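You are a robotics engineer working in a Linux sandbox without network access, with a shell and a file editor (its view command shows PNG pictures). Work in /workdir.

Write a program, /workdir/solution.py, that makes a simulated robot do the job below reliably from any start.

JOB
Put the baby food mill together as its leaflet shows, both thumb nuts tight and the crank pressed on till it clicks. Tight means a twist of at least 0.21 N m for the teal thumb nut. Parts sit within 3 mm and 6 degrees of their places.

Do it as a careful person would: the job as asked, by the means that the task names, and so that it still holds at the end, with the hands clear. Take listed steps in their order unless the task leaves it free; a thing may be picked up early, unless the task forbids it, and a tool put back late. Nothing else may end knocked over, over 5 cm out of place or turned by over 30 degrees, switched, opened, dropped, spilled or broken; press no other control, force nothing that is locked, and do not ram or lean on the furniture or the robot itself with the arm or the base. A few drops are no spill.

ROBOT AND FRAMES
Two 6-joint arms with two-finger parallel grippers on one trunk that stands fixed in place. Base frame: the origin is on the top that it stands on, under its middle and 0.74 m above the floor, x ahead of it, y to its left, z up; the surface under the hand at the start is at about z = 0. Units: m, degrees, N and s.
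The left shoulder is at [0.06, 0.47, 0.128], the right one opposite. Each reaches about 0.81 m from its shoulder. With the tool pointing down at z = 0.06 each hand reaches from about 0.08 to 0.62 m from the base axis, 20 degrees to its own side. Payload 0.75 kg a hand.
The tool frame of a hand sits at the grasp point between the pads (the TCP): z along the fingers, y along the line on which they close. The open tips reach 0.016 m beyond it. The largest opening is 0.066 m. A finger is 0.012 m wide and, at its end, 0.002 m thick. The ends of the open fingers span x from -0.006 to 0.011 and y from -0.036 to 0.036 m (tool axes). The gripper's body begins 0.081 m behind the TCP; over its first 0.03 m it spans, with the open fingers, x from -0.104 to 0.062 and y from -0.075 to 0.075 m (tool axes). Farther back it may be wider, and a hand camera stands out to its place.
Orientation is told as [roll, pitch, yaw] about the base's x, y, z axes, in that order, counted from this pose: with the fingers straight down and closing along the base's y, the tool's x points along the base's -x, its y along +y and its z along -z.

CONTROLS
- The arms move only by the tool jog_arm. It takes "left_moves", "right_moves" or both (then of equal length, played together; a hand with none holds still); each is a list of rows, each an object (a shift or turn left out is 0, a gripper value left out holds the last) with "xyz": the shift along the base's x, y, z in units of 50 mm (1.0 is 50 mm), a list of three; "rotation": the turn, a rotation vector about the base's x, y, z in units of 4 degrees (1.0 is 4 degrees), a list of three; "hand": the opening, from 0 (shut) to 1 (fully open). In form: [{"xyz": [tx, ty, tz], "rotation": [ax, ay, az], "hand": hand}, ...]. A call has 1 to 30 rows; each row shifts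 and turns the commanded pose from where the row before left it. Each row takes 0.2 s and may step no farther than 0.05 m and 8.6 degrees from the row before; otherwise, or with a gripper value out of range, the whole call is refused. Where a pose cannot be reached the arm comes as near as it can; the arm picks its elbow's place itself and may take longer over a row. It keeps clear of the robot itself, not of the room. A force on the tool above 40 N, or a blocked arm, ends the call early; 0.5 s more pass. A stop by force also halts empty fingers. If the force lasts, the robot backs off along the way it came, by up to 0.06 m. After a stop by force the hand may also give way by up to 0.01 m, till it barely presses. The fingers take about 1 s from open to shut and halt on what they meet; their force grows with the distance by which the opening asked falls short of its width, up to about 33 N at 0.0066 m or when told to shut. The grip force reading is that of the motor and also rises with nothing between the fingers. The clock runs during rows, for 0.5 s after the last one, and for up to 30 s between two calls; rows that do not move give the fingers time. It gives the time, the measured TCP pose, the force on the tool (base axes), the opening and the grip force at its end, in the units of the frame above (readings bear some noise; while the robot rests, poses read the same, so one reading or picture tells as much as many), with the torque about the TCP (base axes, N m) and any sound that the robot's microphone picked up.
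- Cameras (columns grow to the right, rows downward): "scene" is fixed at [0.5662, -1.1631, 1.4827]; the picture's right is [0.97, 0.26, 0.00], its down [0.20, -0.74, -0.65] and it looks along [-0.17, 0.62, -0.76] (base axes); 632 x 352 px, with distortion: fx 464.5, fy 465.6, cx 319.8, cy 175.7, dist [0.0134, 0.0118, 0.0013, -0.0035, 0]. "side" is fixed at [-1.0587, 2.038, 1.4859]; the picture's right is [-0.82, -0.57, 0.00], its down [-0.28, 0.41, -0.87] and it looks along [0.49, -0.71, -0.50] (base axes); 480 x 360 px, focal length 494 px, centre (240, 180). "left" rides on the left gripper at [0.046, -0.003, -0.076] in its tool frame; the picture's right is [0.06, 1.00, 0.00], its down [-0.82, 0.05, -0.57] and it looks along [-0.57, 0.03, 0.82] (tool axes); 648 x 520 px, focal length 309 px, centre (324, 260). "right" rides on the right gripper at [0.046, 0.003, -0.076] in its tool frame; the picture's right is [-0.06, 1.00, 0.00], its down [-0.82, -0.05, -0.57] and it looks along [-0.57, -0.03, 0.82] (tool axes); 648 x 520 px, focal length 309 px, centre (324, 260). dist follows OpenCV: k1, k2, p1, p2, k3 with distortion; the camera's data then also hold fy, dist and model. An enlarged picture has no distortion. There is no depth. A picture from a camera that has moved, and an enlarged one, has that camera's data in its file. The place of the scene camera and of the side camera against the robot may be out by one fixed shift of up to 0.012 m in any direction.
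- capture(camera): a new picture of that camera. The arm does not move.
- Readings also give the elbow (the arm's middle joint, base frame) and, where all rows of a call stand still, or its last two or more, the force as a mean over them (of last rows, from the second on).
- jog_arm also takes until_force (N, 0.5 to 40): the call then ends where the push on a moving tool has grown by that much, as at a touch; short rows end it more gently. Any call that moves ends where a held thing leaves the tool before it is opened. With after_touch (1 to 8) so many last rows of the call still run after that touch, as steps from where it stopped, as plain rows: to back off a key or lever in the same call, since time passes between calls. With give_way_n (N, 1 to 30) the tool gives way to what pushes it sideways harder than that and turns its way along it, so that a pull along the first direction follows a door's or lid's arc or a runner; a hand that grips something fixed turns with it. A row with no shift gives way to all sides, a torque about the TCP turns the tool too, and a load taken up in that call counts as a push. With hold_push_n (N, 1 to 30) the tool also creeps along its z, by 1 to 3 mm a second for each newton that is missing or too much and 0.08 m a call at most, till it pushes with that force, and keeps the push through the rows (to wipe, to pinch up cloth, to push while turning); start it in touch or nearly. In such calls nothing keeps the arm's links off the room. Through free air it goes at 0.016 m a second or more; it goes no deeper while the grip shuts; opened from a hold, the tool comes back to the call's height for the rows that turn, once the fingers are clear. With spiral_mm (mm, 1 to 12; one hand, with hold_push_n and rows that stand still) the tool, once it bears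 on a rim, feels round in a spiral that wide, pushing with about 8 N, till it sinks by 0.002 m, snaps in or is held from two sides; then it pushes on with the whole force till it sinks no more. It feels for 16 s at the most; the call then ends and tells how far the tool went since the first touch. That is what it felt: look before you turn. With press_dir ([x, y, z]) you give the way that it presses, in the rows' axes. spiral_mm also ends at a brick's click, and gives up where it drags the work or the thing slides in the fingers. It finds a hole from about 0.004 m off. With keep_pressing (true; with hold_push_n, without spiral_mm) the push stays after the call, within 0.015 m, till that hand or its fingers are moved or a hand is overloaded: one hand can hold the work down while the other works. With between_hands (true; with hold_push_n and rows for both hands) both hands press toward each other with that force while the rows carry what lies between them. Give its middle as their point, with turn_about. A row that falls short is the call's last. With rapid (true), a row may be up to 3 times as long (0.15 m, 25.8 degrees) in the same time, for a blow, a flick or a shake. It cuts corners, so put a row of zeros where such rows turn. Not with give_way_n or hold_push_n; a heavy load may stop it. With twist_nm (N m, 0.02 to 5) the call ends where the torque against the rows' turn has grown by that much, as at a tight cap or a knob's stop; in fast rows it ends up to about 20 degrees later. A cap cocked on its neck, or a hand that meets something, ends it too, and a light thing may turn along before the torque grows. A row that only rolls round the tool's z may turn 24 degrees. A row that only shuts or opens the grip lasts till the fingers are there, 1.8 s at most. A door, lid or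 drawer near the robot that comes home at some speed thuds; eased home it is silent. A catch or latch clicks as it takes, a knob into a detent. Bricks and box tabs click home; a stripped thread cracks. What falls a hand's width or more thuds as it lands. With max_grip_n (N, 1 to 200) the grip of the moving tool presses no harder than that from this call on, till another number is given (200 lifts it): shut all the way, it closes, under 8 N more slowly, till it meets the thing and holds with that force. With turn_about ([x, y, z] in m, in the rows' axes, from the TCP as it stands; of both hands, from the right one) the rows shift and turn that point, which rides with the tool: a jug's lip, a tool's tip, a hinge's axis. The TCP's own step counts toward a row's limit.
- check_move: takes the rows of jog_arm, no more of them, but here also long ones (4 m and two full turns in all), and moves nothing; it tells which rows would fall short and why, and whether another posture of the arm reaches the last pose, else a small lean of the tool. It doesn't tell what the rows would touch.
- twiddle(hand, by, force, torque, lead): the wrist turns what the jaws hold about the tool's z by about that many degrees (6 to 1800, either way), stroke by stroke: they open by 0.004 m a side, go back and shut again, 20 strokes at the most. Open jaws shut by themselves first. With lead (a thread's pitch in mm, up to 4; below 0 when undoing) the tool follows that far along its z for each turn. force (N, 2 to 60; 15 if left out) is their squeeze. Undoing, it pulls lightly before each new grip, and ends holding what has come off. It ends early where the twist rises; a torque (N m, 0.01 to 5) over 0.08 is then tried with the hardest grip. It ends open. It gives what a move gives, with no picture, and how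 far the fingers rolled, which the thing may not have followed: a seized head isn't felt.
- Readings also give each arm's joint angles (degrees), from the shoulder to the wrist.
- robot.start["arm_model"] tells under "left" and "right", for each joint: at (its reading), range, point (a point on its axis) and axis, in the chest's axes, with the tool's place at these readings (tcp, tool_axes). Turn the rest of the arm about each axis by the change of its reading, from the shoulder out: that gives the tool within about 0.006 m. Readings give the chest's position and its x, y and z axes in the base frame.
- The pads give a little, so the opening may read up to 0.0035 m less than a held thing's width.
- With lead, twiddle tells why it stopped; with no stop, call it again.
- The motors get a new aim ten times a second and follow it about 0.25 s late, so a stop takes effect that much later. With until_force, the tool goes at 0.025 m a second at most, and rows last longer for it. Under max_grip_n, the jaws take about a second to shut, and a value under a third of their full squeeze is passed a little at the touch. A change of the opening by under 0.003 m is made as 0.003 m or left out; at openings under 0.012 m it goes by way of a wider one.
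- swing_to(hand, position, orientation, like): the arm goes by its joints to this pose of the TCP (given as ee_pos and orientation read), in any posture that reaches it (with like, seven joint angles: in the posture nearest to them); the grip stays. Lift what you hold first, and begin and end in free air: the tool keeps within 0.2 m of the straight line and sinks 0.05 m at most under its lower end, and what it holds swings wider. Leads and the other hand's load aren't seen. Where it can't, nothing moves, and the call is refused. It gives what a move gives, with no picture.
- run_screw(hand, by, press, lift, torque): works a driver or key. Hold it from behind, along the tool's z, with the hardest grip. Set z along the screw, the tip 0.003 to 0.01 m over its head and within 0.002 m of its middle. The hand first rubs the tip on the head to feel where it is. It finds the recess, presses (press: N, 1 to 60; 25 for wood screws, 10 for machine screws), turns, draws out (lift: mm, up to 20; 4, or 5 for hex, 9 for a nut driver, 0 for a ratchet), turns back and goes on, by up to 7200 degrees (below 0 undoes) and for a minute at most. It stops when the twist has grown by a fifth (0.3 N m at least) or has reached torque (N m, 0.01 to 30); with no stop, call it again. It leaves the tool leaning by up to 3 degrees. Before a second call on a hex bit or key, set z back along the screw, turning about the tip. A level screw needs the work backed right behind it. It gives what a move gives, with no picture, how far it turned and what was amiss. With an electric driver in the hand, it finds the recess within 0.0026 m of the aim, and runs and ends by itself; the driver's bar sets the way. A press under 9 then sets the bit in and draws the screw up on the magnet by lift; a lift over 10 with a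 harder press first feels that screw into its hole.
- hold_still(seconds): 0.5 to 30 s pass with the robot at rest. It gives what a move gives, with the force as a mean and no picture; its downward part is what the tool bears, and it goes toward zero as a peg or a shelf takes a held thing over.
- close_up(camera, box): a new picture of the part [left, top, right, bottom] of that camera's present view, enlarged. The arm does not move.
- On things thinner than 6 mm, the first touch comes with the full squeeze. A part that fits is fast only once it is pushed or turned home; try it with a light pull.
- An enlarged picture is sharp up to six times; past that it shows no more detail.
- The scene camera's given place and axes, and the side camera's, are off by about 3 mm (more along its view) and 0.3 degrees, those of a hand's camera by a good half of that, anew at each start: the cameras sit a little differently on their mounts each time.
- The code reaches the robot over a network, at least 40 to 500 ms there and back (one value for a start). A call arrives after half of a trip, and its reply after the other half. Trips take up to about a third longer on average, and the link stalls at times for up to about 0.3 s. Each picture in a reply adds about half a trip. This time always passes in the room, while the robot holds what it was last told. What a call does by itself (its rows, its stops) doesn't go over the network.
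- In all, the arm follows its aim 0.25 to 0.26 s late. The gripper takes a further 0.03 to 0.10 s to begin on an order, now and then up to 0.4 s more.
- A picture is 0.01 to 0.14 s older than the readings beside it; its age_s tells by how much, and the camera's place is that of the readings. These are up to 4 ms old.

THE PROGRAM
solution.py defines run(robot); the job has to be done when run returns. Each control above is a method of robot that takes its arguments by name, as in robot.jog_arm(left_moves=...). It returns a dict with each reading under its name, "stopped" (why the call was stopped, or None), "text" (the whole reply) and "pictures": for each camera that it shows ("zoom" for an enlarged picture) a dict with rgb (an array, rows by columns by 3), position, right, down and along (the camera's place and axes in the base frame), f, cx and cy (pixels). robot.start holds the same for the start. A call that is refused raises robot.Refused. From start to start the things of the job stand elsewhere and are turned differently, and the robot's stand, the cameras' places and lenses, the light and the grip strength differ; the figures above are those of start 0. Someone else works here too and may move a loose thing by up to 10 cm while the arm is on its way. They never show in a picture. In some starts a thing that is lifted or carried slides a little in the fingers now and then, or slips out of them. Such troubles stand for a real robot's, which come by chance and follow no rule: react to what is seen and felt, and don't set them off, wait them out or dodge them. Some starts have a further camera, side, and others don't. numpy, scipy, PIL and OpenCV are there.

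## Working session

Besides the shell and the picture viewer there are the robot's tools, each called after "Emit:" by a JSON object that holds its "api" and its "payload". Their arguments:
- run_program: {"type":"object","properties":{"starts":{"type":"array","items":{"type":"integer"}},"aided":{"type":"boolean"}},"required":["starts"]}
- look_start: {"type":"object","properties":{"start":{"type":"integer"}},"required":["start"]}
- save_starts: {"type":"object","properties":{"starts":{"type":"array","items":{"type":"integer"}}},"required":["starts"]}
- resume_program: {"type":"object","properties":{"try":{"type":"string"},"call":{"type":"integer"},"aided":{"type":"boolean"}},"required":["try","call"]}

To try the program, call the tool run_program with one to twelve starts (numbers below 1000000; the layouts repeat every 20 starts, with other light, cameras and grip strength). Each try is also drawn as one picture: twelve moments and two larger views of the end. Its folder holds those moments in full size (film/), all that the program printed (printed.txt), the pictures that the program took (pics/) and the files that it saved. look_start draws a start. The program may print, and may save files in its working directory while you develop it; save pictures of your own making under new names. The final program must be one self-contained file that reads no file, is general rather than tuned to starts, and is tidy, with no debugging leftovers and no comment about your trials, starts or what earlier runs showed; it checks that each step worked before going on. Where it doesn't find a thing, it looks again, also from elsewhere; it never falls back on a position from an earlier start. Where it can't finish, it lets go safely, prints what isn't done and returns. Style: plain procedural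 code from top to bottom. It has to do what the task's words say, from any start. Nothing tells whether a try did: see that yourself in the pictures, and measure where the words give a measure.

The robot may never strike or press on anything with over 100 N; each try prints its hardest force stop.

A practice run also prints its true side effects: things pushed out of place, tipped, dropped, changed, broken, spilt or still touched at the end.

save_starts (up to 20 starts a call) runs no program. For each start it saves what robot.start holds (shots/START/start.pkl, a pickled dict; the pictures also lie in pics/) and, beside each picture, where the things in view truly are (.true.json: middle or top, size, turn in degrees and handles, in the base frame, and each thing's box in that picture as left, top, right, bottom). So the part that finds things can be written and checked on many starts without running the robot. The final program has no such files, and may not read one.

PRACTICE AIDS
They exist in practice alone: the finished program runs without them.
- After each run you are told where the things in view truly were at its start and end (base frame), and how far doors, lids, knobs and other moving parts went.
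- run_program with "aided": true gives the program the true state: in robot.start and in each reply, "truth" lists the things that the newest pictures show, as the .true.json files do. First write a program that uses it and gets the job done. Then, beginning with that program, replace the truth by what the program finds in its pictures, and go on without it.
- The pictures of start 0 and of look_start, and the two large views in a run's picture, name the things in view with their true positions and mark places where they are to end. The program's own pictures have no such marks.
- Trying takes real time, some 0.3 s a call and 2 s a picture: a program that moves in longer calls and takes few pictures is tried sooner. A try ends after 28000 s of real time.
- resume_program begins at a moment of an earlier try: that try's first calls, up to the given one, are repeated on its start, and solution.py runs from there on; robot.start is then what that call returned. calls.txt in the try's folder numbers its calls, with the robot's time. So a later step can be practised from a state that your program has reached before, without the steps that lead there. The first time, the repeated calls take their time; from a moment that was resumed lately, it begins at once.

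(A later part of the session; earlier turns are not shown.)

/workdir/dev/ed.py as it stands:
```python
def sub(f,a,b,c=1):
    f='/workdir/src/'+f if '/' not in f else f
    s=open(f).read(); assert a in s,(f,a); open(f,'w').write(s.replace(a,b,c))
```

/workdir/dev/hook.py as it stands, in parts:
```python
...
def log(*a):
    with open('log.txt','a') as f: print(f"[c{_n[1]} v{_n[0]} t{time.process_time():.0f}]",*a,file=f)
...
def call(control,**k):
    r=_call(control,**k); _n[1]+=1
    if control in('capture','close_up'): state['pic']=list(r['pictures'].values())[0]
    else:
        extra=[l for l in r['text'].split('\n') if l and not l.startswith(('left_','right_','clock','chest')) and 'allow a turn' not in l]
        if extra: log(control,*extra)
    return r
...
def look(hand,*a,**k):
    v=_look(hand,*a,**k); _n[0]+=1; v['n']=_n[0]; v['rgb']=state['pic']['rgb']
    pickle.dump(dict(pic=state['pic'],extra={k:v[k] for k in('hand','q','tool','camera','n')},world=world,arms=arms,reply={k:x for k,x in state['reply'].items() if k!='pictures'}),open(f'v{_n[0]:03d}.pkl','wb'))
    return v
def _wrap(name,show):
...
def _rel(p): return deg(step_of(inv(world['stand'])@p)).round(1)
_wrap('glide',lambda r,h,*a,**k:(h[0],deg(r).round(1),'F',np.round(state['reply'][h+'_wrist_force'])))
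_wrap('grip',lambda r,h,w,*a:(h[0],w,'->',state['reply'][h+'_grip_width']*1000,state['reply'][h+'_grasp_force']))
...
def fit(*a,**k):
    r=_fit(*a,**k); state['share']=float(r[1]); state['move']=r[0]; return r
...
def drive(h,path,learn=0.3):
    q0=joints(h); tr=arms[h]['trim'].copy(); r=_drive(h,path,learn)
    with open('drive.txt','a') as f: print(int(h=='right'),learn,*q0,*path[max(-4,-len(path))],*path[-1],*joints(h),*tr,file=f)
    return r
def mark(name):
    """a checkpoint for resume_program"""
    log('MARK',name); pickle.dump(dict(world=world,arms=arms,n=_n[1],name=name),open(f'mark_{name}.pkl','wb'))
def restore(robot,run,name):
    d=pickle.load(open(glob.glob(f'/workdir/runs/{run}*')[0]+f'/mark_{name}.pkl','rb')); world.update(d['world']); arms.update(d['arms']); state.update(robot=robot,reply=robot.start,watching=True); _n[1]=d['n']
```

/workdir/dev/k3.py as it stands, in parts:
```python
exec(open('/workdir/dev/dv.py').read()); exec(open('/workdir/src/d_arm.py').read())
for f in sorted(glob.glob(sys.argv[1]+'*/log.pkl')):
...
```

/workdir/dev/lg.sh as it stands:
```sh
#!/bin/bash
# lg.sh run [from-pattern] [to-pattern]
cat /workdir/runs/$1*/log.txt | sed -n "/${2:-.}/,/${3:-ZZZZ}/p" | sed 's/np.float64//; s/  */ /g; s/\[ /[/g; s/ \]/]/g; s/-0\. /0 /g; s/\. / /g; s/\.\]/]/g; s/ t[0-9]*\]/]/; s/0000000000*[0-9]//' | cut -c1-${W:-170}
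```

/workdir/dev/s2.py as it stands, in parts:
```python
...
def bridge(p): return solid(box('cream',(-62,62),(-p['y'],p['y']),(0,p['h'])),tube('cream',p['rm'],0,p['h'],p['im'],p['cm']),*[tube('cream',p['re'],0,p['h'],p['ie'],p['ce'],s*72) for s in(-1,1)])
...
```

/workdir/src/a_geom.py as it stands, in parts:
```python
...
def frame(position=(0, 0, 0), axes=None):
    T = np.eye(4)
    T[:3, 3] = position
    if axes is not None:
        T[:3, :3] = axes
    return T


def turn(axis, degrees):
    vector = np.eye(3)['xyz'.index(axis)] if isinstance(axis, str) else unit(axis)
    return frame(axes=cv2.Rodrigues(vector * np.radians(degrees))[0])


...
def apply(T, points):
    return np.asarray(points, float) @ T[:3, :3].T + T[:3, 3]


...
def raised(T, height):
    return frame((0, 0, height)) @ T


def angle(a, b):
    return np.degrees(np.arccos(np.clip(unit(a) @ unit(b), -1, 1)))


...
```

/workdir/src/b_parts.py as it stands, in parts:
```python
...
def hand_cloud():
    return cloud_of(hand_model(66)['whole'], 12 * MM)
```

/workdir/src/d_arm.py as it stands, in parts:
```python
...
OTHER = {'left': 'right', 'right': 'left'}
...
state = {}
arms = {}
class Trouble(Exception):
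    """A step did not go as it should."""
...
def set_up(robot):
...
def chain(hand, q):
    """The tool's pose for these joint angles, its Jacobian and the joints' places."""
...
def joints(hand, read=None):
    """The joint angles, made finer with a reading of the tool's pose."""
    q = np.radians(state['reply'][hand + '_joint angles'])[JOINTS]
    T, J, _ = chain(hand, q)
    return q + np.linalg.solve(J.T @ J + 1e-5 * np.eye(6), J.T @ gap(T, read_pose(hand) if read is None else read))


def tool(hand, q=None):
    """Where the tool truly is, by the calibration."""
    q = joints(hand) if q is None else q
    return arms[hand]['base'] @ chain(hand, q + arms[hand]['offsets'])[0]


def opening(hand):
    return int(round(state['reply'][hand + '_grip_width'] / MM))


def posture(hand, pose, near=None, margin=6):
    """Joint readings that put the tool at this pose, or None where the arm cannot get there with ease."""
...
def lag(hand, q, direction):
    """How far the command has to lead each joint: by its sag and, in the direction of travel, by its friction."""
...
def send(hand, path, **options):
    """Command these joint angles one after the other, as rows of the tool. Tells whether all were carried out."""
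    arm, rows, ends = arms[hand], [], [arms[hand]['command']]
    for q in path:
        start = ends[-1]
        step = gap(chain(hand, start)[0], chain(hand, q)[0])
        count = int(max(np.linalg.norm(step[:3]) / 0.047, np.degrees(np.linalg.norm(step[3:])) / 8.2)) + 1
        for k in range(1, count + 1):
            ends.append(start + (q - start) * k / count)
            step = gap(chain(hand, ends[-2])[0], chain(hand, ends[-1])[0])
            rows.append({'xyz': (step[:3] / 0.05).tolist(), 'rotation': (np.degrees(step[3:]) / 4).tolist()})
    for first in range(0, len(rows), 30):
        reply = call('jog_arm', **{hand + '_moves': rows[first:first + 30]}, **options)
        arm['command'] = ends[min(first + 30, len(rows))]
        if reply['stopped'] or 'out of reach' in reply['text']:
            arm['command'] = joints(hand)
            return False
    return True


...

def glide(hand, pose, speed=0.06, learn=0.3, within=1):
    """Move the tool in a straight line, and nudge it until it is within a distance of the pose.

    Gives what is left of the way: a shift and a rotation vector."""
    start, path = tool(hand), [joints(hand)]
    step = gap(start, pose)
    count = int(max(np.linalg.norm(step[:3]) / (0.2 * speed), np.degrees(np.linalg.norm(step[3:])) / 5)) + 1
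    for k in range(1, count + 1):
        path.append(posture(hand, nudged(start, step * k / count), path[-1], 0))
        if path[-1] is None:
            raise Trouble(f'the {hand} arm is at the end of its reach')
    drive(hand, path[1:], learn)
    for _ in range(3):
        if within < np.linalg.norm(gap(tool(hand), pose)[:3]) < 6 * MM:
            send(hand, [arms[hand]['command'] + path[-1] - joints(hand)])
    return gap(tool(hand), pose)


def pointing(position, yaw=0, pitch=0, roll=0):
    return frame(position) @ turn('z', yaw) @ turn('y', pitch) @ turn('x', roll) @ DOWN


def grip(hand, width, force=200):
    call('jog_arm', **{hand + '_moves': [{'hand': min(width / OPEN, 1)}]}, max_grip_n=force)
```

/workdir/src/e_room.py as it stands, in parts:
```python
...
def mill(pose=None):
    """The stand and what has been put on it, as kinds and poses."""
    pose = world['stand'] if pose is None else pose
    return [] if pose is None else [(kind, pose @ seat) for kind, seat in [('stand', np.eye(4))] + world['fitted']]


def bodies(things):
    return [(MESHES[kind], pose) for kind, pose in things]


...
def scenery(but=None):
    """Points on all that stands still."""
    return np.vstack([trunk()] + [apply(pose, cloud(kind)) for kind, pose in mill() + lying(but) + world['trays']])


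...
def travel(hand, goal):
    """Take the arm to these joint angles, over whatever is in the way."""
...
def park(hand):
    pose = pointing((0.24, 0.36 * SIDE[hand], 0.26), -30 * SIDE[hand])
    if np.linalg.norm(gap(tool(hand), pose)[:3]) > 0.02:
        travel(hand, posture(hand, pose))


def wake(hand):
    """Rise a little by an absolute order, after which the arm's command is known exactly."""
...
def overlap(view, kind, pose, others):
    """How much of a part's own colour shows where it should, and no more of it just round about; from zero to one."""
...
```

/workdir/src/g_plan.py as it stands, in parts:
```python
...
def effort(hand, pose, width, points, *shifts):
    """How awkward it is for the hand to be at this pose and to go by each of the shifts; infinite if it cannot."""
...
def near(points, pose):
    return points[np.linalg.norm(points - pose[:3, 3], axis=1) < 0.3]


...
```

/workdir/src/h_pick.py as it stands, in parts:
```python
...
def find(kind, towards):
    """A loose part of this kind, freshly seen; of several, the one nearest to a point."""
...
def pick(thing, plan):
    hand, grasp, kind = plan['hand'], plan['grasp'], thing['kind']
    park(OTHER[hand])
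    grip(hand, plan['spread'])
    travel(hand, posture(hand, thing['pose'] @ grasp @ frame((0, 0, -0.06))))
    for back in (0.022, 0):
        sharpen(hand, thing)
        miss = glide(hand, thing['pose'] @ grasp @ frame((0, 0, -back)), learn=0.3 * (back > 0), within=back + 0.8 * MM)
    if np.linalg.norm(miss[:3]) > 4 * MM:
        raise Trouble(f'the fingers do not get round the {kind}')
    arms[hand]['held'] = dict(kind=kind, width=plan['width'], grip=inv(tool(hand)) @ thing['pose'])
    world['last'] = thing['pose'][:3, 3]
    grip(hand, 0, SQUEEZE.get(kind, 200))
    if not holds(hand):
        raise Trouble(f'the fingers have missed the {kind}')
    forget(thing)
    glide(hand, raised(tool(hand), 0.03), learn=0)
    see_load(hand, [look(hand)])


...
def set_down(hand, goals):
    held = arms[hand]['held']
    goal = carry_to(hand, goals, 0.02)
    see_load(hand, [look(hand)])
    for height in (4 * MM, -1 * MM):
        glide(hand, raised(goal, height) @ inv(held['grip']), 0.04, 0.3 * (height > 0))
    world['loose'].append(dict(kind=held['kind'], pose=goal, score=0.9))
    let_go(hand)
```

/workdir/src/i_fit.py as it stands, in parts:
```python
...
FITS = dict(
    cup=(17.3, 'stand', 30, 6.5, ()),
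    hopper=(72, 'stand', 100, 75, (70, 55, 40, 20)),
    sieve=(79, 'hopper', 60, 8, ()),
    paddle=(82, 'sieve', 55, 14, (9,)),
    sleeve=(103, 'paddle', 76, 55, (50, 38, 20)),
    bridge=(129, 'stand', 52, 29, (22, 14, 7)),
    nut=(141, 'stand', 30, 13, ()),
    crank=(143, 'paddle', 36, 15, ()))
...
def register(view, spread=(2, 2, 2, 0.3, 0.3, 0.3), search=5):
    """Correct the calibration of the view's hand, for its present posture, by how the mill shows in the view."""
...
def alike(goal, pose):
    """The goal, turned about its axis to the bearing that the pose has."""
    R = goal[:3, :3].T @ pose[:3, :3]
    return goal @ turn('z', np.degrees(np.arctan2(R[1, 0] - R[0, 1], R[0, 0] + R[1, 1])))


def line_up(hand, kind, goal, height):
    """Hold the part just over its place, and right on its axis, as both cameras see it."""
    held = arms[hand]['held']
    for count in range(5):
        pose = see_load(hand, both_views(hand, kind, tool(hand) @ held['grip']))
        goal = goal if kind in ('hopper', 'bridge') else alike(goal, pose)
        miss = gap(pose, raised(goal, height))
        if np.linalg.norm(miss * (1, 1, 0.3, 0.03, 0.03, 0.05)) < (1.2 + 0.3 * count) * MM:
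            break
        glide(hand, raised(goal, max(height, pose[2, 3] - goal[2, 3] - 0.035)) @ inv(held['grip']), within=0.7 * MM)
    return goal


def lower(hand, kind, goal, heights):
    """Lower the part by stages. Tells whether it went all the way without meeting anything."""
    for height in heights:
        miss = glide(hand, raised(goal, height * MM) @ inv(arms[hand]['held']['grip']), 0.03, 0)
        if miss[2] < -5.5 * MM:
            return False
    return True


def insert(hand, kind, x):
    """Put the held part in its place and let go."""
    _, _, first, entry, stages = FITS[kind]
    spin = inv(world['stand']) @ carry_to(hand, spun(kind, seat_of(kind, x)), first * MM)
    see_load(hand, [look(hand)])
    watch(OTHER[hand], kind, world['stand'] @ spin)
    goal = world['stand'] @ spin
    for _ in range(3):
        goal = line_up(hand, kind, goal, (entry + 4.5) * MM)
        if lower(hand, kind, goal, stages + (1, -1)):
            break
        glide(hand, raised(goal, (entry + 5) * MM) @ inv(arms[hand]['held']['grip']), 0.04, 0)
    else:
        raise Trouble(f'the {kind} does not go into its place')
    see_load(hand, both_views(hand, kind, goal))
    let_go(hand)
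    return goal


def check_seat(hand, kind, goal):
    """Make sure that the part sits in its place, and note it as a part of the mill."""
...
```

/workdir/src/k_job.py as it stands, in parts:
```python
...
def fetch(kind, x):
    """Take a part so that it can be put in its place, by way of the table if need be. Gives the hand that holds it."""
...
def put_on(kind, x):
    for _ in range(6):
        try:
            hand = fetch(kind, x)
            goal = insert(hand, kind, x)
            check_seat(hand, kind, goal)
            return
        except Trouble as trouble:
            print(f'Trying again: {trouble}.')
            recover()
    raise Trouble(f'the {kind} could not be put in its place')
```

```bash
cd /workdir; W=220 bash dev/lg.sh 026 | grep -v MARK
```

```text
[c400 v0] roll 200 127.6 cmd 127.9 None [-0.11, 0.01, 0.03] [-0.8, 0.6, 1.8] [70.8 -1.2 172.6] 0.0288
[c401 v0] grip r 40 -> 39.6 0.0
[c402 v1] register r 0.73 [-1.5 0.4 0.5 -0.1 0.2 0]
[c403 v2] nut 0.95 [72.3 -1.6 149.2 1 -0.1 179.3]
[c407 v2] glide r [-1.3 -0.6 -0.9 -0.3 0.2 0.1] F [3 5 1]
[c408 v2] roll -267.5097411912962 -139.9 cmd -140.3 None [-0.09, -0.01, 0.0] [2.3, 4.2, 1.6] [73 2.2 173.2] 0.0396
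[c409 v2] grip r 0 -> 28.299999999999997 9.6
[c410 v2] roll 280 139.2 cmd 139.7 None [0.12, -0.08, 0.07] [0.4, 1.5, 0.4] [71.2 1.4 172.6] 0.0283
[c411 v2] grip r 40 -> 40.3 0.1
[c412 v3] register r 0.69 [1.3 3.8 0.2 0 0.1 0.7]
[c413 v4] register l 0.15 [-0.4 0.7 0.3 0 0 -0]
[c413 v4] nut 0.49 [71.7 -1.1 149.4 1.4 0 179.3]
[c414 v4] glide r [0.7 0.2 -0.2 -0.1 0.1 0.1] F [-1 -4 -1]
[c415 v4] roll -279.0135865417222 -139.7 cmd -140.2 None [0.0, 0.04, 0.03] [0.1, 0.9, 0.3] [71.4 -1.1 173.7] 0.0403
[c416 v4] grip r 0 -> 27.599999999999998 9.7
[c417 v4] roll 280 139.3 cmd 139.8 None [0.05, -0.03, 0.07] [2.5, 3.3, -0.9] [72 1.3 171.4] 0.0274
[c418 v4] grip r 40 -> 40.3 0.2
[c419 v5] register r 0.72 [1.6 2.6 -0.5 0 0 1.1]
[c420 v6] register l 0.06 [-0.3 0.2 -0.2 0 0 0]
[c420 v6] nut 0.46 [72.1 -1.1 147.5 1.2 0 179.3]
[c421 v6] glide r [-0.5 0.1 -0.3 -0.2 0.2 -0] F [0 2 -0]
[c422 v6] roll -279.31677531064685 -139.7 cmd -140.0 None [-0.05, 0.06, 0.01] [1.8, 3.8, 1.6] [71.5 -0.2 170.4] 0.0403
[c423 v6] grip r 0 -> 27.4 9.4
[c424 v6] roll 280 139.4 cmd 140.0 None [0.05, 0.05, 0.06] [5.1, 9.9, 2.6] [70.6 1.5 168.5] 0.0274
[c425 v6] grip r 40 -> 40.3 0.1
[c426 v7] register r 0.69 [0.7 2.3 0.1 0 0 1.1]
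[c427 v8] register l 0.05 [-0.4 0.3 -0.4 0 0 0]
[c427 v8] nut 0.53 [72.3 -1 146.1 1.3 -0.3 179.4]
[c430 v8] glide r [-0.6 0.3 -0.6 0.1 0.1 0] F [-3 -5 -2]
[c431 v8] roll -279.4413728196171 -139.8 cmd -140.1 None [0.08, -0.03, -0.02] [-2.3, -4.8, -2.7] [72.5 -1.1 166.1] 0.0403
[c432 v8] grip r 0 -> 28.6 9.5
[c433 v8] roll 280 139.6 cmd 139.9 None [-0.07, 0.0, 0.02] [2.0, 3.2, 6.4] [71.4 -1.4 165.2] 0.0276
[c434 v8] grip r 40 -> 39.6 0.1
[c436 v10] register l 0.06 [-0.4 0.2 -0.4 0 0 0]
[c436 v10] nut 0.5 [72.3 -1.2 145.2 1.4 -0.1 179.4]
[c440 v10] glide r [0.5 0.5 1.2 0.2 -0.1 0] F [-1 -3 -1]
[c441 v10] roll -279.582616911106 -139.4 cmd -139.8 None [0.05, -0.04, 0.02] [0.6, -0.1, 0.6] [70.7 -2.1 169.3] 0.0396
[c442 v10] grip r 0 -> 28.299999999999997 9.8
[c443 v10] roll 280 139.8 cmd 140.2 None [0.13, -0.08, 0.02] [0.0, -1.4, 0.1] [70.6 -1.1 168.3] 0.0274
[c444 v10] grip r 40 -> 40.3 0.0
[c445 v11] register r 0.69 [1 0.7 0.3 0 0 0.3]
[c446 v12] register l 0.08 [-0.3 -0.2 -0.8 0 0 -0]
[c446 v12] nut 0.49 [72.5 -1.2 143.7 1.4 -0.4 179.4]
[c449 v12] glide r [0.3 0.6 6.4 0.4 -0.2 -0] F [3 6 2]
[c450 v12] roll -280.01027564165133 -140.0 cmd -140.4 None [-0.01, -0.01, -0.02] [-1.0, -1.5, -1.6] [74.3 -3 160.3] 0.0403
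[c451 v12] grip r 0 -> 28.6 9.3
[c452 v12] roll 280 139.3 cmd 139.6 None [-0.06, 0.08, 0.04] [0.0, -6.8, -0.3] [79.7 1.7 160.5] 0.0274
[c453 v12] grip r 40 -> 40.3 0.0
[c454 v13] register r 0.74 [3 4.5 0.1 0 0 -0.5]
[c455 v14] register l 0.07 [0 0.3 0.2 0 0 0]
[c455 v14] nut 0.48 [72.3 -1.4 143.2 1.1 -0.3 179.4]
[c457 v14] glide r [0.8 -0.1 0.2 0.3 0.2 -0] F [-2 -3 -2]
[c458 v14] roll -279.8822263154706 -139.6 cmd -140.1 None [0.06, -0.05, 0.0] [-0.8, -0.9, -1.5] [71.5 -2.2 165.2] 0.0403
[c459 v14] grip r 0 -> 28.1 9.6
[c460 v14] roll 280 140.1 cmd 139.9 None [-0.08, 0.1, 0.05] [1.0, 2.3, 1.0] [71.4 -2.4 164.4] 0.0274
[c461 v14] grip r 40 -> 40.3 0.1
[c463 v16] register l 0.1 [-0.1 0 -0.1 0 0 -0]
[c463 v16] nut 0.45 [72.3 -1.3 142.4 1.1 -0.6 179.4]
[c467 v16] glide r [-0.2 -0.7 2.3 -0.1 -0.2 -0] F [2 4 -1]
[c468 v16] roll -279.8914183930006 -139.7 cmd -140.3 None [-0.05, 0.0, 0.02] [3.2, 4.7, 0.8] [73.4 0 161.4] 0.0403
[c469 v16] grip r 0 -> 28.6 9.8
[c470 v16] jog_arm stopped in row 15 (right hand): the torque grew by the amount asked; the commanded pose is now the measured one
[c470 v16] roll 280 114.8 cmd 139.7 stopped in row 15 (right hand): the torque grew by the amount asked; the commanded pose is now the measured one [0.08, -0.1, -0.17] [-1.6, -1.1, 0.6] [69.7 -4.7 161.8] 0.0276
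[c471 v16] grip r 40 -> 40.3 0.1
[c473 v18] register l 0.06 [0.1 -0.1 0 0 0 -0]
```

```bash
cd /workdir; cat > solution.py <<'E'
exec(open('/workdir/dev/hook.py').read())
def run(robot):
    set_up(robot)
    for h in HANDS: wake(h)
    for h in HANDS[::-1]: park(h)
    for h,P in (('right',pointing((0.22,0.03,0.19),72,0)),('left',pointing((0.25,0.1,0.25),-60,-20))):
      travel(h,posture(h,P)); log(np.degrees(joints(h)))
      for mode in (0,1,2,3):
        rng=np.random.default_rng(1); E=[]
        for k in range(12):
            G=frame(rng.uniform(-1,1,3)*(0.003,0.003,0.008))@P
            e=[_glide(h,G)[:3]]; qt=posture(h,G,joints(h),0); last=np.zeros(6)
            for i in range(3):
                q=joints(h); J=chain(h,q)[1][:3]; m=gap(tool(h),G)[:3]
                m=m*(np.abs(m)>(0.0005,0.0005,0.0012))
                W=np.diag([0.3,1,0.05,1,1,0]); d=W@J.T@np.linalg.solve(J@W@J.T,m)
                if m.any():
                    if mode==0: send(h,[arms[h]['command']+qt-q])
                    elif mode==1: send(h,[arms[h]['command']+d])
                    else:
                        s=np.clip(d*np.linalg.norm(J,axis=0)/0.0007,-1,1)*(0.6 if mode==2 else 1)
                        kick=lag(h,q,s)-lag(h,q,0); c=arms[h]['command']+d
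                        send(h,[c+kick,c+kick,c])
                e.append(gap(tool(h),G)[:3])
            E.append(e)
        E=np.array(E)*1000
        log(h,mode,'xy',np.sqrt(np.mean(np.sum(E[:,:,:2]**2,2),0)),'max',np.linalg.norm(E[:,:,:2],axis=2).max(0),'z',np.sqrt(np.mean(E[:,:,2]**2,0)),'max',np.abs(E[:,:,2]).max(0))
      park(h)
E
sed -i "s/^_wrap('glide'/_glide=glide\n_wrap('glide'/" dev/hook.py
```

```text
(no output)
```

Emit:
{"api": "run_program", "payload": {"starts": [0]}}

```text
start 0: the program ran to its end; ended at 461 s after 317 calls; force stops 0; side effects: none; picture: runs/027_start0/film.png
truly, at the start (base frame, m): food mill stand middle [0.295, 0.07, 0.077], turned -90.0 degrees; green catch cup middle [0.27, 0.27, 0.028], turned -90.0 degrees; orange mill hopper middle [0.385, 0.325, 0.033], turned -90.0 degrees; sieve disc middle [0.342, -0.337, 0.009], turned 27.0 degrees; yellow mill paddle middle [0.407, -0.293, 0.042], turned -91.0 degrees; green spacer sleeve middle [0.343, -0.248, 0.016], turned 99.0 degrees; cream mill bridge middle [0.26, -0.185, 0.01], turned -90.0 degrees; teal thumb nut middle [0.33, -0.185, 0.012], turned -90.0 degrees; teal thumb nut middle [0.08, -0.212, 0.008], turned -130.0 degrees; red mill crank middle [0.228, 0.437, 0.017], turned 125.0 degrees; paddle tray middle [0.335, -0.185, 0.01], turned -90.0 degrees; hopper tray middle [0.335, 0.325, 0.01], turned -90.0 degrees; food mill leaflet middle [0.599, 0.223, 0.133], turned -88.0 degrees
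truly, at the end (base frame, m): food mill stand middle [0.295, 0.07, 0.077], turned -90.0 degrees; green catch cup middle [0.27, 0.27, 0.028], turned -90.0 degrees; orange mill hopper middle [0.385, 0.325, 0.033], turned -90.0 degrees; sieve disc middle [0.342, -0.337, 0.009], turned 27.0 degrees; yellow mill paddle middle [0.407, -0.293, 0.042], turned -91.0 degrees; green spacer sleeve middle [0.343, -0.248, 0.016], turned 99.0 degrees; cream mill bridge middle [0.26, -0.185, 0.01], turned -90.0 degrees; teal thumb nut middle [0.33, -0.185, 0.012], turned -90.0 degrees; teal thumb nut middle [0.08, -0.212, 0.008], turned -130.0 degrees; red mill crank middle [0.228, 0.437, 0.017], turned 125.0 degrees; hopper tray middle [0.335, 0.325, 0.01], turned -90.0 degrees; paddle tray middle [0.335, -0.185, 0.01], turned -90.0 degrees; food mill leaflet middle [0.599, 0.223, 0.133], turned -88.0 degrees
```

```bash
cd /workdir; W=220 bash dev/lg.sh 027
```

```text
[c5 v0] [72.11 37.19 41.67 0.1 101.2 0.29]
[c47 v0] right 0 xy [1.39 0.86 0.79 0.73] max [2.57 1.5 1.2 1.39] z [3.66 2.66 2.43 2.11] max [6.62 4.31 4.58 6.39]
[c89 v0] right 1 xy [1.18 0.95 0.88 0.77] max [2.02 1.46 1.62 1.12] z [2.86 2.11 1.47 1.89] max [7.01 3.87 3.42 3.95]
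[c130 v0] right 2 xy [1.15 1.1 0.86 0.75] max [1.66 2.35 1.52 1.56] z [2.67 1.36 1.65 2.36] max [5.35 2.28 3.48 6.15]
[c172 v0] right 3 xy [1.34 0.72 0.8 0.78] max [2.65 1.09 1.22 1.77] z [2.45 3.14 2.02 1.03] max [4.81 5.94 4.73 2.37]
[c174 v0] [63.75 -1.99 90.54 -1.59 71.67 4.07]
[c216 v0] left 0 xy [1.22 0.97 0.7 0.91] max [2.62 1.48 1.38 1.64] z [1.02 1.1 1.12 1.13] max [1.81 2.01 2.42 2.22]
[c250 v0] left 1 xy [1.23 0.9 0.72 0.74] max [2.06 1.45 1.41 1.63] z [0.68 0.75 0.56 0.55] max [1.39 1.69 1.22 0.92]
[c285 v0] left 2 xy [1.32 0.83 0.57 0.59] max [2.3 1.83 0.86 0.97] z [0.81 0.54 0.53 0.55] max [1.76 1.09 1.18 1.18]
[c316 v0] left 3 xy [1 0.73 0.98 0.6] max [1.43 1.42 2.23 1.04] z [1.23 0.96 0.62 0.66] max [2.52 1.92 1.19 1.19]
```

```bash
cd /workdir/dev; cat > e1.py <<'E'
from ed import sub
sub('d_arm.py','''def glide(hand, pose, speed=0.06, learn=0.3, within=1):
    """Move the tool in a straight line, and nudge it until it is within a distance of the pose.
''','''def glide(hand, pose, speed=0.06, learn=0.3, within=(9, 9)):
    """Move the tool in a straight line, and nudge it until it is within so many millimetres of the pose, sideways and in height.
''')
sub('d_arm.py','''        if within < np.linalg.norm(gap(tool(hand), pose)[:3]) < 6 * MM:
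            send(hand, [arms[hand]['command'] + path[-1] - joints(hand)])
''','''        miss = gap(tool(hand), pose)[:3]
        off = np.array([np.hypot(*miss[:2]), abs(miss[2])]) / MM
        if np.any(off > within) and off.max() < 8:
            J = chain(hand, joints(hand))[1][:3]
            ease = J * (0.3, 1, 0.05, 1, 1, 0)
            send(hand, [arms[hand]['command'] + ease.T @ np.linalg.solve(J @ ease.T, np.clip(miss, -3 * MM, 3 * MM) * (off > within)[[0, 0, 1]])])
''')
sub('h_pick.py',"within=back + 0.8 * MM)","within=(9, 9) if back else (0.9, 1.3))")
sub('h_pick.py',"0.04, 0.3 * (height > 0))","0.04, 0.3 * (height > 0), (9, 2))")
sub('i_fit.py',"within=0.7 * MM)","within=(0.7, 2))")
sub('i_fit.py',"""0.03, 0)
        if miss[2] < -5.5 * MM:""","""0.03, 0, (9, 4 if height > 0 else 2))
        if miss[2] < -4.5 * MM:""")
sub('i_fit.py',"nut=(141, 'stand', 30, 13, ()),","nut=(149, 'stand', 20, 5, ()),")
sub('i_fit.py',"stages + (1, -1)","stages + (2, -1)")
E
python e1.py; cd ..; cat > src/j_fasten.py <<'E'


# ---------------------------------------------------------------- the nuts

NUT_SEAT = 141 * MM
STROKE = 150


def steady(hand, x):
    """Hold the light stand by the column at x, clear of the other hand as that turns."""
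    swept = [apply(tool(OTHER[hand]) @ turn('z', spin), hand_cloud()) for spin in range(0, 360, 45)]
    points = np.vstack([near(scenery(), world['stand'])] + swept)
    poses = [frame((x * MM, 0, height * MM)) @ turn('z', bearing) @ turn('y', tilt) @ DOWN @ frame((-PAD * MM, 0, (8 - TIP) * MM))
             for height in (50, 64) for bearing in ANY for tilt in (45, 55, -45, -55)]
    costs = [effort(hand, world['stand'] @ pose, 46, points, -0.06 * (world['stand'] @ pose)[:3, 2]) for pose in poses]
    if min(costs) == np.inf:
        raise Trouble(f'the {hand} hand finds no hold on the stand')
    pose = world['stand'] @ poses[np.argmin(costs)]
    grip(hand, 46)
    travel(hand, posture(hand, pose @ frame((0, 0, -0.06))))
    for back in (0.025, 0):
        register(look(hand))
        glide(hand, pose @ frame((0, 0, -back)), within=(9, 9) if back else (0.9, 4))
    grip(hand, 0)


def roll(hand, degrees, rest=0, **options):
    """Turn the wrist alone, clockwise as the hand looks. Tells whether it went all the way."""
    count = int(abs(degrees) / 23) + 1
    axis = chain(hand, arms[hand]['command'])[1][3:, 5]
    reply = call('jog_arm', **{hand + '_moves': [{'rotation': (axis * degrees / count / 4).tolist()}] * count + [{'xyz': [0, 0, 0]}] * rest}, **options)
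    arms[hand]['command'] = joints(hand) if reply['stopped'] else arms[hand]['command'] + np.radians([0, 0, 0, 0, 0, degrees])
    return not reply['stopped']


def nut_height(hand, x, expected):
    """How far above the bridge the nut on this post is seen to be."""
    view = register(look(hand), (3, 3, 1.5, 0.3, 0.3, 1), 7)
    pose = world['stand'] @ frame((x * MM, 0, NUT_SEAT + expected))
    others = view['hands'] + bodies(mill())
    move, share, _ = fit([view], bodies([('nut', pose)]), others, pose, (0.5, 0.5, 4, 0.5, 0.5, 0.1), 4)
    if share * overlap(view, 'nut', move @ pose, others) < 0.4:
        raise Trouble('the nut is not on its post')
    return (move @ pose)[2, 3] - NUT_SEAT


def take_nut(hand, x, height, wrist, force):
    """Shut the fingers round the nut on this post, with the wrist turned to an angle."""
    roll(hand, wrist - np.degrees(joints(hand)[5]))
    glide(hand, alike(world['stand'] @ frame((x * MM, 0, NUT_SEAT + height + (7 + TIP) * MM)) @ DOWN, tool(hand)), within=(1.2, 2.5))
    grip(hand, 0, force)


def screw_down(hand, x):
    """Run the nut down its thread in strokes, with a light grip, until it bears on the bridge."""
    height = FITS['nut'][0] * MM - NUT_SEAT
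    for _ in range(16):
        height = nut_height(hand, x, height)
        take_nut(hand, x, height, -STROKE, 11)
        free = roll(hand, 2 * STROKE, twist_nm=0.12)
        if not free:
            drive(hand, [joints(hand)], 0)
        grip(hand, 40)
        height = max(height - 1 * MM, 0)
        if not free and height < 2 * MM:
            return
    raise Trouble('the nut does not run down its thread')
E
cat >> dev/hook.py <<'E'
_wrap('nut_height',lambda r,*a:(round(r*1000,1),round(state['share'],2)))
_wrap('roll',lambda r,h,d,*a,**k:None if d<0 else (round(d,1),r,np.degrees(joints(h)[5]).round(1),state['reply'][h+'_wrist_torque'][2],_rel(tool(h))[:3],state['reply'][h+'_grip_width']))
E
cat > solution.py <<'E'
exec(open('/workdir/dev/hook.py').read())
def run(robot):
    try: job(robot)
    except Trouble as e: print(e)
def job(robot):
    restore(robot,'021','nut')
    world['wanted']=['nut','crank']
    x=POST; kind='nut'
    hand=fetch(kind,x)
    insert(hand,kind,x)
    mark('placed')
    steady(OTHER[hand],-x)
    screw_down(hand,x)
    take_nut(hand,x,0,-30,200)
    mark('down')
    for k in range(30):
        roll(hand,2,3)
    grip(hand,40)
    nut_height(hand,x,0)
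E
```

```text
(no output)
```

Emit:
{"api": "resume_program", "payload": {"try": "021_start0", "call": 367}}

```text
start 0: the program ran to its end; ended at 911 s after 125 calls; force stops 0; side effects: mill stand is still touched; picture: runs/028_start0/film.png
truly, at the start (base frame, m): food mill stand middle [0.295, 0.07, 0.077], turned -90.0 degrees; green catch cup middle [0.27, 0.27, 0.028], turned -90.0 degrees; orange mill hopper middle [0.385, 0.325, 0.033], turned -90.0 degrees; sieve disc middle [0.342, -0.337, 0.009], turned 27.0 degrees; yellow mill paddle middle [0.407, -0.293, 0.042], turned -91.0 degrees; green spacer sleeve middle [0.343, -0.248, 0.016], turned 99.0 degrees; cream mill bridge middle [0.26, -0.185, 0.01], turned -90.0 degrees; teal thumb nut middle [0.33, -0.185, 0.012], turned -90.0 degrees; teal thumb nut middle [0.08, -0.212, 0.008], turned -130.0 degrees; red mill crank middle [0.228, 0.437, 0.017], turned 125.0 degrees; paddle tray middle [0.335, -0.185, 0.01], turned -90.0 degrees; hopper tray middle [0.335, 0.325, 0.01], turned -90.0 degrees; food mill leaflet middle [0.599, 0.223, 0.133], turned -88.0 degrees
truly, at the end (base frame, m): food mill stand middle [0.295, 0.069, 0.077], turned -90.0 degrees; green catch cup middle [0.295, 0.069, 0.042], turned -90.0 degrees; orange mill hopper middle [0.295, 0.07, 0.101], turned -90.0 degrees; sieve disc middle [0.295, 0.071, 0.088], turned 91.0 degrees; yellow mill paddle middle [0.295, 0.071, 0.121], turned -90.0 degrees; green spacer sleeve middle [0.295, 0.071, 0.115], turned 143.0 degrees; cream mill bridge middle [0.295, 0.07, 0.135], turned -90.0 degrees; teal thumb nut middle [0.295, -0.003, 0.149], turned -175.0 degrees; teal thumb nut middle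 [0.08, -0.212, 0.008], turned -130.0 degrees; red mill crank middle [0.228, 0.437, 0.017], turned 125.0 degrees; hopper tray middle [0.335, 0.325, 0.01], turned -90.0 degrees; paddle tray middle [0.335, -0.185, 0.01], turned -90.0 degrees; food mill leaflet middle [0.599, 0.223, 0.133], turned -88.0 degrees; birch play board middle [0.295, 0.07, -0.365], turned 90.0 degrees
```

```bash
cd /workdir; W=220 bash dev/lg.sh 028 | grep -v " grip r 40" | tail -n +8
```

```text
[c380 v3] grip r 0 -> 28.8 33.0
[c381 v3] glide r [1.2 0.3 1.6 0.2 -0.4 -0.1] F [1 1 -2]
[c382 v4] load 0.95 slid [-2.2 -0.1 -0.8 0 -1 -0] at [255.1 35.9 32.6 -0.1 0.2 94.8]
[c384 v5] load 0.95 slid [0.2 0.3 0.1 0.2 0.8 0] at [72.9 -1.3 168.9 -0.8 -0.1 75]
[c386 v6] register l 0.82 [-0.8 0.6 0.2 -0.4 0 -0]
[c388 v8] load 0.9 slid [0.6 -0.2 -1.6 0.9 0.1 -0.4] at [74.2 -3.4 170.9 -0.6 -1 75.2]
[c389 v8] glide r [0.1 0.1 0.3 0.1 0 0.2] F [2 2 1]
[c391 v10] load 0.94 slid [-0.3 0.3 0.1 0.1 0.1 -0.5] at [72 -0.2 158.1 -0.1 0 75.6]
[c392 v10] glide r [0.4 0.8 -2.5 -0.3 0.1 -0.1] F [0 1 -0]
[c393 v10] glide r [2 0.8 -1 -0.2 0.3 -0.2] F [-2 -3 -4]
[c395 v12] load 0.88 slid [-0.1 -1.3 0.1 0.5 0.7 0.5] at [73.5 -1 149 -0.5 -0.6 75.5]
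[c396 v12] grip r 38 -> 37.9 0.0
[c397 v12] glide r [0.7 0.4 -2.2 0.1 -0.1 -0.2] F [-3 -5 -2]
[c397 v12] MARK placed
[c398 v12] grip l 46 -> 45.8 0.1
[c402 v13] glide l [0.8 1 -0.8 0.1 0.4 0.5] F [2 -2 -1]
[c404 v14] glide l [0.2 -0.1 -0.3 -0.2 0.2 0.1] F [-1 0 -1]
[c405 v14] grip l 0 -> 21.6 32.9
[c406 v15] nut_height 6.9 0.97
[c408 v15] glide r [-0.2 -0.1 -0.7 -0.2 0.1 0.1] F [0 0 -1]
[c409 v15] grip r 0 -> 29.0 9.6
[c410 v15] roll 300 True 150.7 0.04 [71.8 -0.6 170.7] 0.0288
[c412 v16] register r 0.75 [0.3 1.3 0 0.2 0.1 -0.3]
[c412 v16] nut_height 6.7 0.92
[c414 v16] glide r [1 0.3 1.6 0.2 -0.1 -0] F [-2 -4 -2]
[c415 v16] grip r 0 -> 29.3 8.8
[c416 v16] roll 300 True 149.9 0.02 [72.1 -0.9 168.6] 0.029
[c418 v17] nut_height 5.8 0.92
[c420 v17] glide r [0.1 0.8 -0.6 0 0.1 -0.1] F [-3 -3 -2]
[c421 v17] grip r 0 -> 27.4 8.8
[c422 v17] roll 300 True 150.0 0.02 [71.8 -0.8 169.6] 0.0274
[c424 v18] nut_height 4.8 0.97
[c426 v18] glide r [0.1 -0.5 0.6 0 0.1 -0.1] F [0 0 -2]
[c427 v18] grip r 0 -> 29.3 9.0
[c428 v18] roll 300 True 149.6 0.04 [71.3 -0.6 167.4] 0.0293
[c430 v19] nut_height 3.5 0.97
[c432 v19] glide r [0.4 -0.3 1.8 0.1 -0.1 -0.2] F [0 -1 -0]
[c433 v19] grip r 0 -> 28.8 9.7
[c434 v19] roll 300 True 149.1 0.03 [69.6 -2 165.6] 0.0274
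[c436 v20] nut_height 2.7 0.97
[c438 v20] glide r [0.6 -0.9 -1.4 -0.2 0.1 -0.2] F [0 1 -0]
[c439 v20] grip r 0 -> 29.0 10.1
[c440 v20] roll 300 True 150.0 0.05 [70.9 -1 167.3] 0.029
[c442 v21] nut_height 1.7 0.99
[c446 v21] glide r [0.3 -1 -1 0 0 -0.3] F [0 1 0]
[c447 v21] grip r 0 -> 28.8 9.2
[c448 v21] roll 300 True 150.1 0.06 [71.6 -1.6 165.8] 0.0274
[c450 v22] nut_height 0.7 0.98
[c453 v22] glide r [0.5 -0.6 -0.5 -0.1 0.2 -0.2] F [0 1 1]
[c454 v22] grip r 0 -> 29.3 8.6
[c455 v22] jog_arm stopped in row 10 (right hand): the torque grew by the amount asked; the commanded pose is now the measured one
[c455 v22] roll 300 False 44.0 -0.08 [73.1 -3.4 163.5] 0.0283
[c459 v22] glide r [-1.8 -0.9 -12 -1.6 -1.4 -0.1] F [-1 0 -1]
[c460 v22] grip r 0 -> 0.0 25.3
[c460 v22] MARK down
[c461 v22] roll 2 True -28.9 0.03 [71.1 2.9 177.2] 0.0
[c462 v22] roll 2 True -27.0 -0.03 [70.6 3.3 176.2] 0.0
[c463 v22] roll 2 True -25.2 0.0 [70.6 3.1 173.9] 0.0
[c464 v22] roll 2 True -23.0 0.02 [70.8 3.1 173.9] 0.0
[c465 v22] roll 2 True -21.1 0.03 [70.8 3.1 173.8] 0.0
[c466 v22] roll 2 True -19.2 0.01 [70.9 3.1 173.5] 0.0
[c467 v22] roll 2 True -17.1 0.01 [70.9 3.1 173.5] 0.0
[c468 v22] roll 2 True -15.1 0.01 [70.9 3.1 173.5] 0.0
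[c469 v22] roll 2 True -13.0 0.0 [71.2 3.6 173.6] 0.0
[c470 v22] roll 2 True -11.0 0.03 [71.2 3.6 173.7] 0.0
[c471 v22] roll 2 True -8.8 0.0 [71.5 4.2 173.4] 0.0
[c472 v22] roll 2 True -6.9 0.01 [71.1 4.1 173.4] 0.0
[c473 v22] roll 2 True -5.0 0.04 [71.1 4.1 173.5] 0.0
[c474 v22] roll 2 True -3.1 0.04 [71.2 4.1 173.5] 0.0
[c475 v22] roll 2 True -1.0 -0.01 [71.1 5.4 173.4] 0.0
[c476 v22] roll 2 True 1.1 0.03 [71.4 5.5 173.4] 0.0
[c477 v22] roll 2 True 3.1 -0.01 [71.5 5.4 173.5] 0.0
[c478 v22] roll 2 True 5.2 -0.01 [71.5 4.9 173.7] 0.0
[c479 v22] roll 2 True 7.2 0.02 [71.4 4.9 173.4] 0.0
[c480 v22] roll 2 True 9.0 0.0 [71.8 4.6 173.4] 0.0
[c481 v22] roll 2 True 11.2 0.03 [72.1 4.6 173.6] 0.0
[c482 v22] roll 2 True 13.1 0.03 [71.7 4.7 176.5] 0.0
[c483 v22] roll 2 True 15.0 -0.02 [71.3 4.8 174.9] 0.0
[c484 v22] roll 2 True 16.9 -0.01 [71.3 4.7 174.8] 0.0
[c485 v22] roll 2 True 18.9 -0.05 [71.3 4.7 174.7] 0.0
[c486 v22] roll 2 True 21.2 -0.01 [71.2 5.7 173.2] 0.0
[c487 v22] roll 2 True 23.2 0.01 [71.2 5.6 173.3] 0.0
[c488 v22] roll 2 True 25.0 0.04 [71.2 5.5 173.4] 0.0
[c489 v22] roll 2 True 27.1 0.02 [71.3 5.4 173.4] 0.0
[c490 v22] roll 2 True 29.2 0.02 [71.4 5.5 173.1] 0.0
[c492 v23] register r 0.71 [-0.2 -1.2 0.4 -0.2 -0.2 0.3]
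[c492 v23] nut_height -1.0 0.95
```

```bash
cd /workdir/dev; cat > e1.py <<'E'
from ed import sub
sub('d_arm.py',"            arm['command'] = joints(hand)\n","            arm['command'] = joints(hand) + lag(hand, joints(hand), 0)\n")
sub('j_fasten.py',"""    arms[hand]['command'] = joints(hand) if reply['stopped'] else arms[hand]['command'] + np.radians([0, 0, 0, 0, 0, degrees])
""","""    wrist = joints(hand)[5] if reply['stopped'] else arms[hand]['command'][5] + np.radians(degrees)
    arms[hand]['command'] = np.r_[arms[hand]['command'][:5], wrist]
""")
sub('j_fasten.py',"""        if not free:
            drive(hand, [joints(hand)], 0)
        grip(hand, 40)
""","""        grip(hand, 40)
        if not free:
            wake(hand)
""")
E
python e1.py; cd ..; cat > solution.py <<'E'
exec(open('/workdir/dev/hook.py').read())
def run(robot):
    try: job(robot)
    except Trouble as e: print(e)
def job(robot):
    restore(robot,'028','placed')
    hand='right'; x=POST
    steady(OTHER[hand],-x)
    screw_down(hand,x)
    take_nut(hand,x,0,-30,200)
    mark('down')
    for k in range(25):
        roll(hand,2,3)
    grip(hand,40)
    nut_height(hand,x,0)
E
```

```text
(no output)
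```

Emit:
{"api": "resume_program", "payload": {"try": "028_start0", "call": 397}}

```text
start 0: the program ran to its end; ended at 912 s after 96 calls; force stops 0; side effects: mill stand is still touched; picture: runs/029_start0/film.png
truly, at the start (base frame, m): food mill stand middle [0.295, 0.07, 0.077], turned -90.0 degrees; green catch cup middle [0.27, 0.27, 0.028], turned -90.0 degrees; orange mill hopper middle [0.385, 0.325, 0.033], turned -90.0 degrees; sieve disc middle [0.342, -0.337, 0.009], turned 27.0 degrees; yellow mill paddle middle [0.407, -0.293, 0.042], turned -91.0 degrees; green spacer sleeve middle [0.343, -0.248, 0.016], turned 99.0 degrees; cream mill bridge middle [0.26, -0.185, 0.01], turned -90.0 degrees; teal thumb nut middle [0.33, -0.185, 0.012], turned -90.0 degrees; teal thumb nut middle [0.08, -0.212, 0.008], turned -130.0 degrees; red mill crank middle [0.228, 0.437, 0.017], turned 125.0 degrees; paddle tray middle [0.335, -0.185, 0.01], turned -90.0 degrees; hopper tray middle [0.335, 0.325, 0.01], turned -90.0 degrees; food mill leaflet middle [0.599, 0.223, 0.133], turned -88.0 degrees
truly, at the end (base frame, m): food mill stand middle [0.294, 0.073, 0.077], turned -91.0 degrees; green catch cup middle [0.294, 0.073, 0.042], turned -92.0 degrees; orange mill hopper middle [0.294, 0.073, 0.101], turned -91.0 degrees; sieve disc middle [0.294, 0.074, 0.088], turned 90.0 degrees; yellow mill paddle middle [0.294, 0.074, 0.121], turned -92.0 degrees; green spacer sleeve middle [0.293, 0.074, 0.115], turned 142.0 degrees; cream mill bridge middle [0.293, 0.073, 0.135], turned -91.0 degrees; teal thumb nut middle [0.292, 0.001, 0.149], turned -149.0 degrees; teal thumb nut middle [0.08, -0.212, 0.008], turned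 -130.0 degrees; red mill crank middle [0.228, 0.437, 0.017], turned 125.0 degrees; hopper tray middle [0.335, 0.325, 0.01], turned -90.0 degrees; paddle tray middle [0.335, -0.185, 0.01], turned -90.0 degrees; food mill leaflet middle [0.599, 0.223, 0.133], turned -88.0 degrees; birch play board middle [0.295, 0.07, -0.365], turned 90.0 degrees
```

```bash
cd /workdir; W=220 bash dev/lg.sh 029 | grep -v " grip r 40" | tail -n 36
```

```text
[c454 v10] nut_height 0.6 0.95
[c456 v10] glide r [-0.4 -0.7 -2.2 0 0.1 -0.2] F [-1 0 -0]
[c457 v10] grip r 0 -> 28.8 10.0
[c458 v10] jog_arm stopped in row 7 (right hand): the torque grew by the amount asked; the commanded pose is now the measured one
[c458 v10] roll 300 False -37.7 -0.06 [77.1 2.2 168.2] 0.0262
[c461 v10] roll 7.9 True -30.4 0.0 [78.2 2.2 190.8] 0.0396
[c465 v10] glide r [-0.1 -1 -0.6 -0.5 -0.1 0.1] F [3 7 0]
[c466 v10] grip r 0 -> 28.8 32.9
[c466 v10] MARK down
[c467 v10] roll 2 True -29.5 0.21 [71.6 0.4 164.3] 0.0288
[c468 v10] roll 2 True -27.7 0.28 [71.6 -2.7 164.7] 0.0288
[c469 v10] roll 2 True -26.1 0.36 [71.6 -2.8 164.7] 0.0288
[c470 v10] roll 2 True -23.9 0.31 [71.5 -2.9 164.7] 0.0288
[c471 v10] roll 2 True -21.5 0.29 [71.4 -3 164.8] 0.0288
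[c472 v10] roll 2 True -19.0 0.18 [71.4 -3.1 164.8] 0.0286
[c473 v10] roll 2 True -16.6 0.14 [71.9 -3.2 164.8] 0.0283
[c474 v10] roll 2 True -14.5 0.08 [72.5 -3.4 164.9] 0.0278
[c475 v10] roll 2 True -12.7 0.13 [72.8 -3.6 165] 0.0276
[c476 v10] roll 2 True -10.6 0.11 [72.8 -3.4 164.8] 0.0274
[c477 v10] roll 2 True -8.7 0.09 [72.8 -3.6 165.2] 0.0269
[c478 v10] roll 2 True -6.8 0.17 [72.5 -3.8 165.2] 0.0269
[c479 v10] roll 2 True -5.1 0.21 [72.5 -3.8 165.4] 0.0269
[c480 v10] roll 2 True -3.6 0.29 [72.1 -3.6 165.5] 0.0269
[c481 v10] roll 2 True -2.2 0.32 [72 -3.7 165.5] 0.0266
[c482 v10] roll 2 True -0.4 0.37 [71.9 -3.7 165.6] 0.0269
[c483 v10] roll 2 True 1.5 0.41 [71.7 -3.8 165.7] 0.0269
[c484 v10] roll 2 True 3.3 0.43 [71.4 -4 165.9] 0.0269
[c485 v10] roll 2 True 5.4 0.47 [71.2 -4 165.9] 0.0269
[c486 v10] roll 2 True 6.9 0.48 [71.1 -4.1 165.9] 0.0269
[c487 v10] roll 2 True 8.8 0.49 [71 -4.3 165.9] 0.0269
[c488 v10] roll 2 True 10.9 0.51 [71 -4.5 165.7] 0.0269
[c489 v10] roll 2 True 12.8 0.56 [71.1 -4.6 165.5] 0.0271
[c490 v10] roll 2 True 14.5 0.56 [71.1 -4.9 165.5] 0.0271
[c491 v10] roll 2 True 16.2 0.57 [70.8 -5.2 165.4] 0.0274
[c493 v11] register r 0.76 [-2 -3 0.6 -0.1 -0.2 -1.2]
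[c493 v11] nut_height -1.1 0.98
```

```bash
cd /workdir/dev; cat > e1.py <<'E'
from ed import sub
s=open('/workdir/src/j_fasten.py').read()
s=s[:s.index('def take_nut')]+'''def take_nut(hand, x, height, wrist, force):
    """Shut the fingers round the nut on this post, with the wrist turned to an angle. Gives the wrist's own friction."""
    roll(hand, wrist - 6 - np.degrees(joints(hand)[5]))
    over = world['stand'] @ frame((x * MM, 0, NUT_SEAT + height + (7 + TIP) * MM)) @ DOWN
    for _ in range(3):
        if np.abs(glide(hand, alike(over, tool(hand)), within=(1.2, 2.5))[:3]).max() < 4 * MM:
            roll(hand, 6, 2)
            friction = max(twist(hand), 0)
            grip(hand, 0, force)
            if abs(opening(hand) - 28) < 4:
                return friction
            grip(hand, 40)
    raise Trouble('the fingers do not get round the nut')


def twist(hand):
    return state['reply'][hand + '_wrist_torque'][2]


def tighten(hand, x, height):
    """Turn the nut on with a hard grip, by small steps. Tells whether it took well more than the twist that is asked."""
    friction, most = take_nut(hand, x, height, -40, 200), 0
    for _ in range(30):
        roll(hand, 2.5, 3)
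        most = max(most, twist(hand) - friction)
        if most > 0.4:
            break
    grip(hand, 40)
    return most > 0.3


def screw_down(hand, x):
    """Run the nut down its thread in strokes with a light grip, then tighten it."""
    height = FITS['nut'][0] * MM - NUT_SEAT
    for _ in range(18):
        height = nut_height(hand, x, height)
        take_nut(hand, x, height, -STROKE, 11)
        free = roll(hand, 2 * STROKE, twist_nm=0.12)
        grip(hand, 40)
        if not free:
            wake(hand)
        if height < (0.3 if free else 2.5) * MM and tighten(hand, x, height):
            return
        height = max(height - MM, 0)
    raise Trouble('the nut does not come tight')


def fasten(hand, x):
    """Screw on the nut that this hand has put on the post at x, while the other hand holds the stand."""
    steady(OTHER[hand], -x)
    screw_down(hand, x)
    world['fitted'].append(('nut', frame((x * MM, 0, NUT_SEAT))))
    grip(OTHER[hand], 46)
    glide(OTHER[hand], tool(OTHER[hand]) @ frame((0, 0, -0.05)))
    glide(hand, raised(tool(hand), 0.02))
'''
open('/workdir/src/j_fasten.py','w').write(s)
sub('k_job.py',"            check_seat(hand, kind, goal)\n","""            if kind == 'nut':
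                fasten(hand, x)
            else:
                check_seat(hand, kind, goal)
""")
sub('/workdir/dev/hook.py',"None if d<0 else","None if d<0 or d==6 else")
E
python e1.py; cd ..; cat > solution.py <<'E'
exec(open('/workdir/dev/hook.py').read())
def run(robot):
    try: job(robot)
    except Trouble as e: print(e)
def job(robot):
    restore(robot,'028','placed')
    fasten('right',POST)
    mark('nut2')
    put_on('nut',-POST)
    mark('crank')
    world['wanted']=['crank']
    thing=find('crank',world['stand'][:3,3])
    mark('seen')
E
```

```text
(no output)
```

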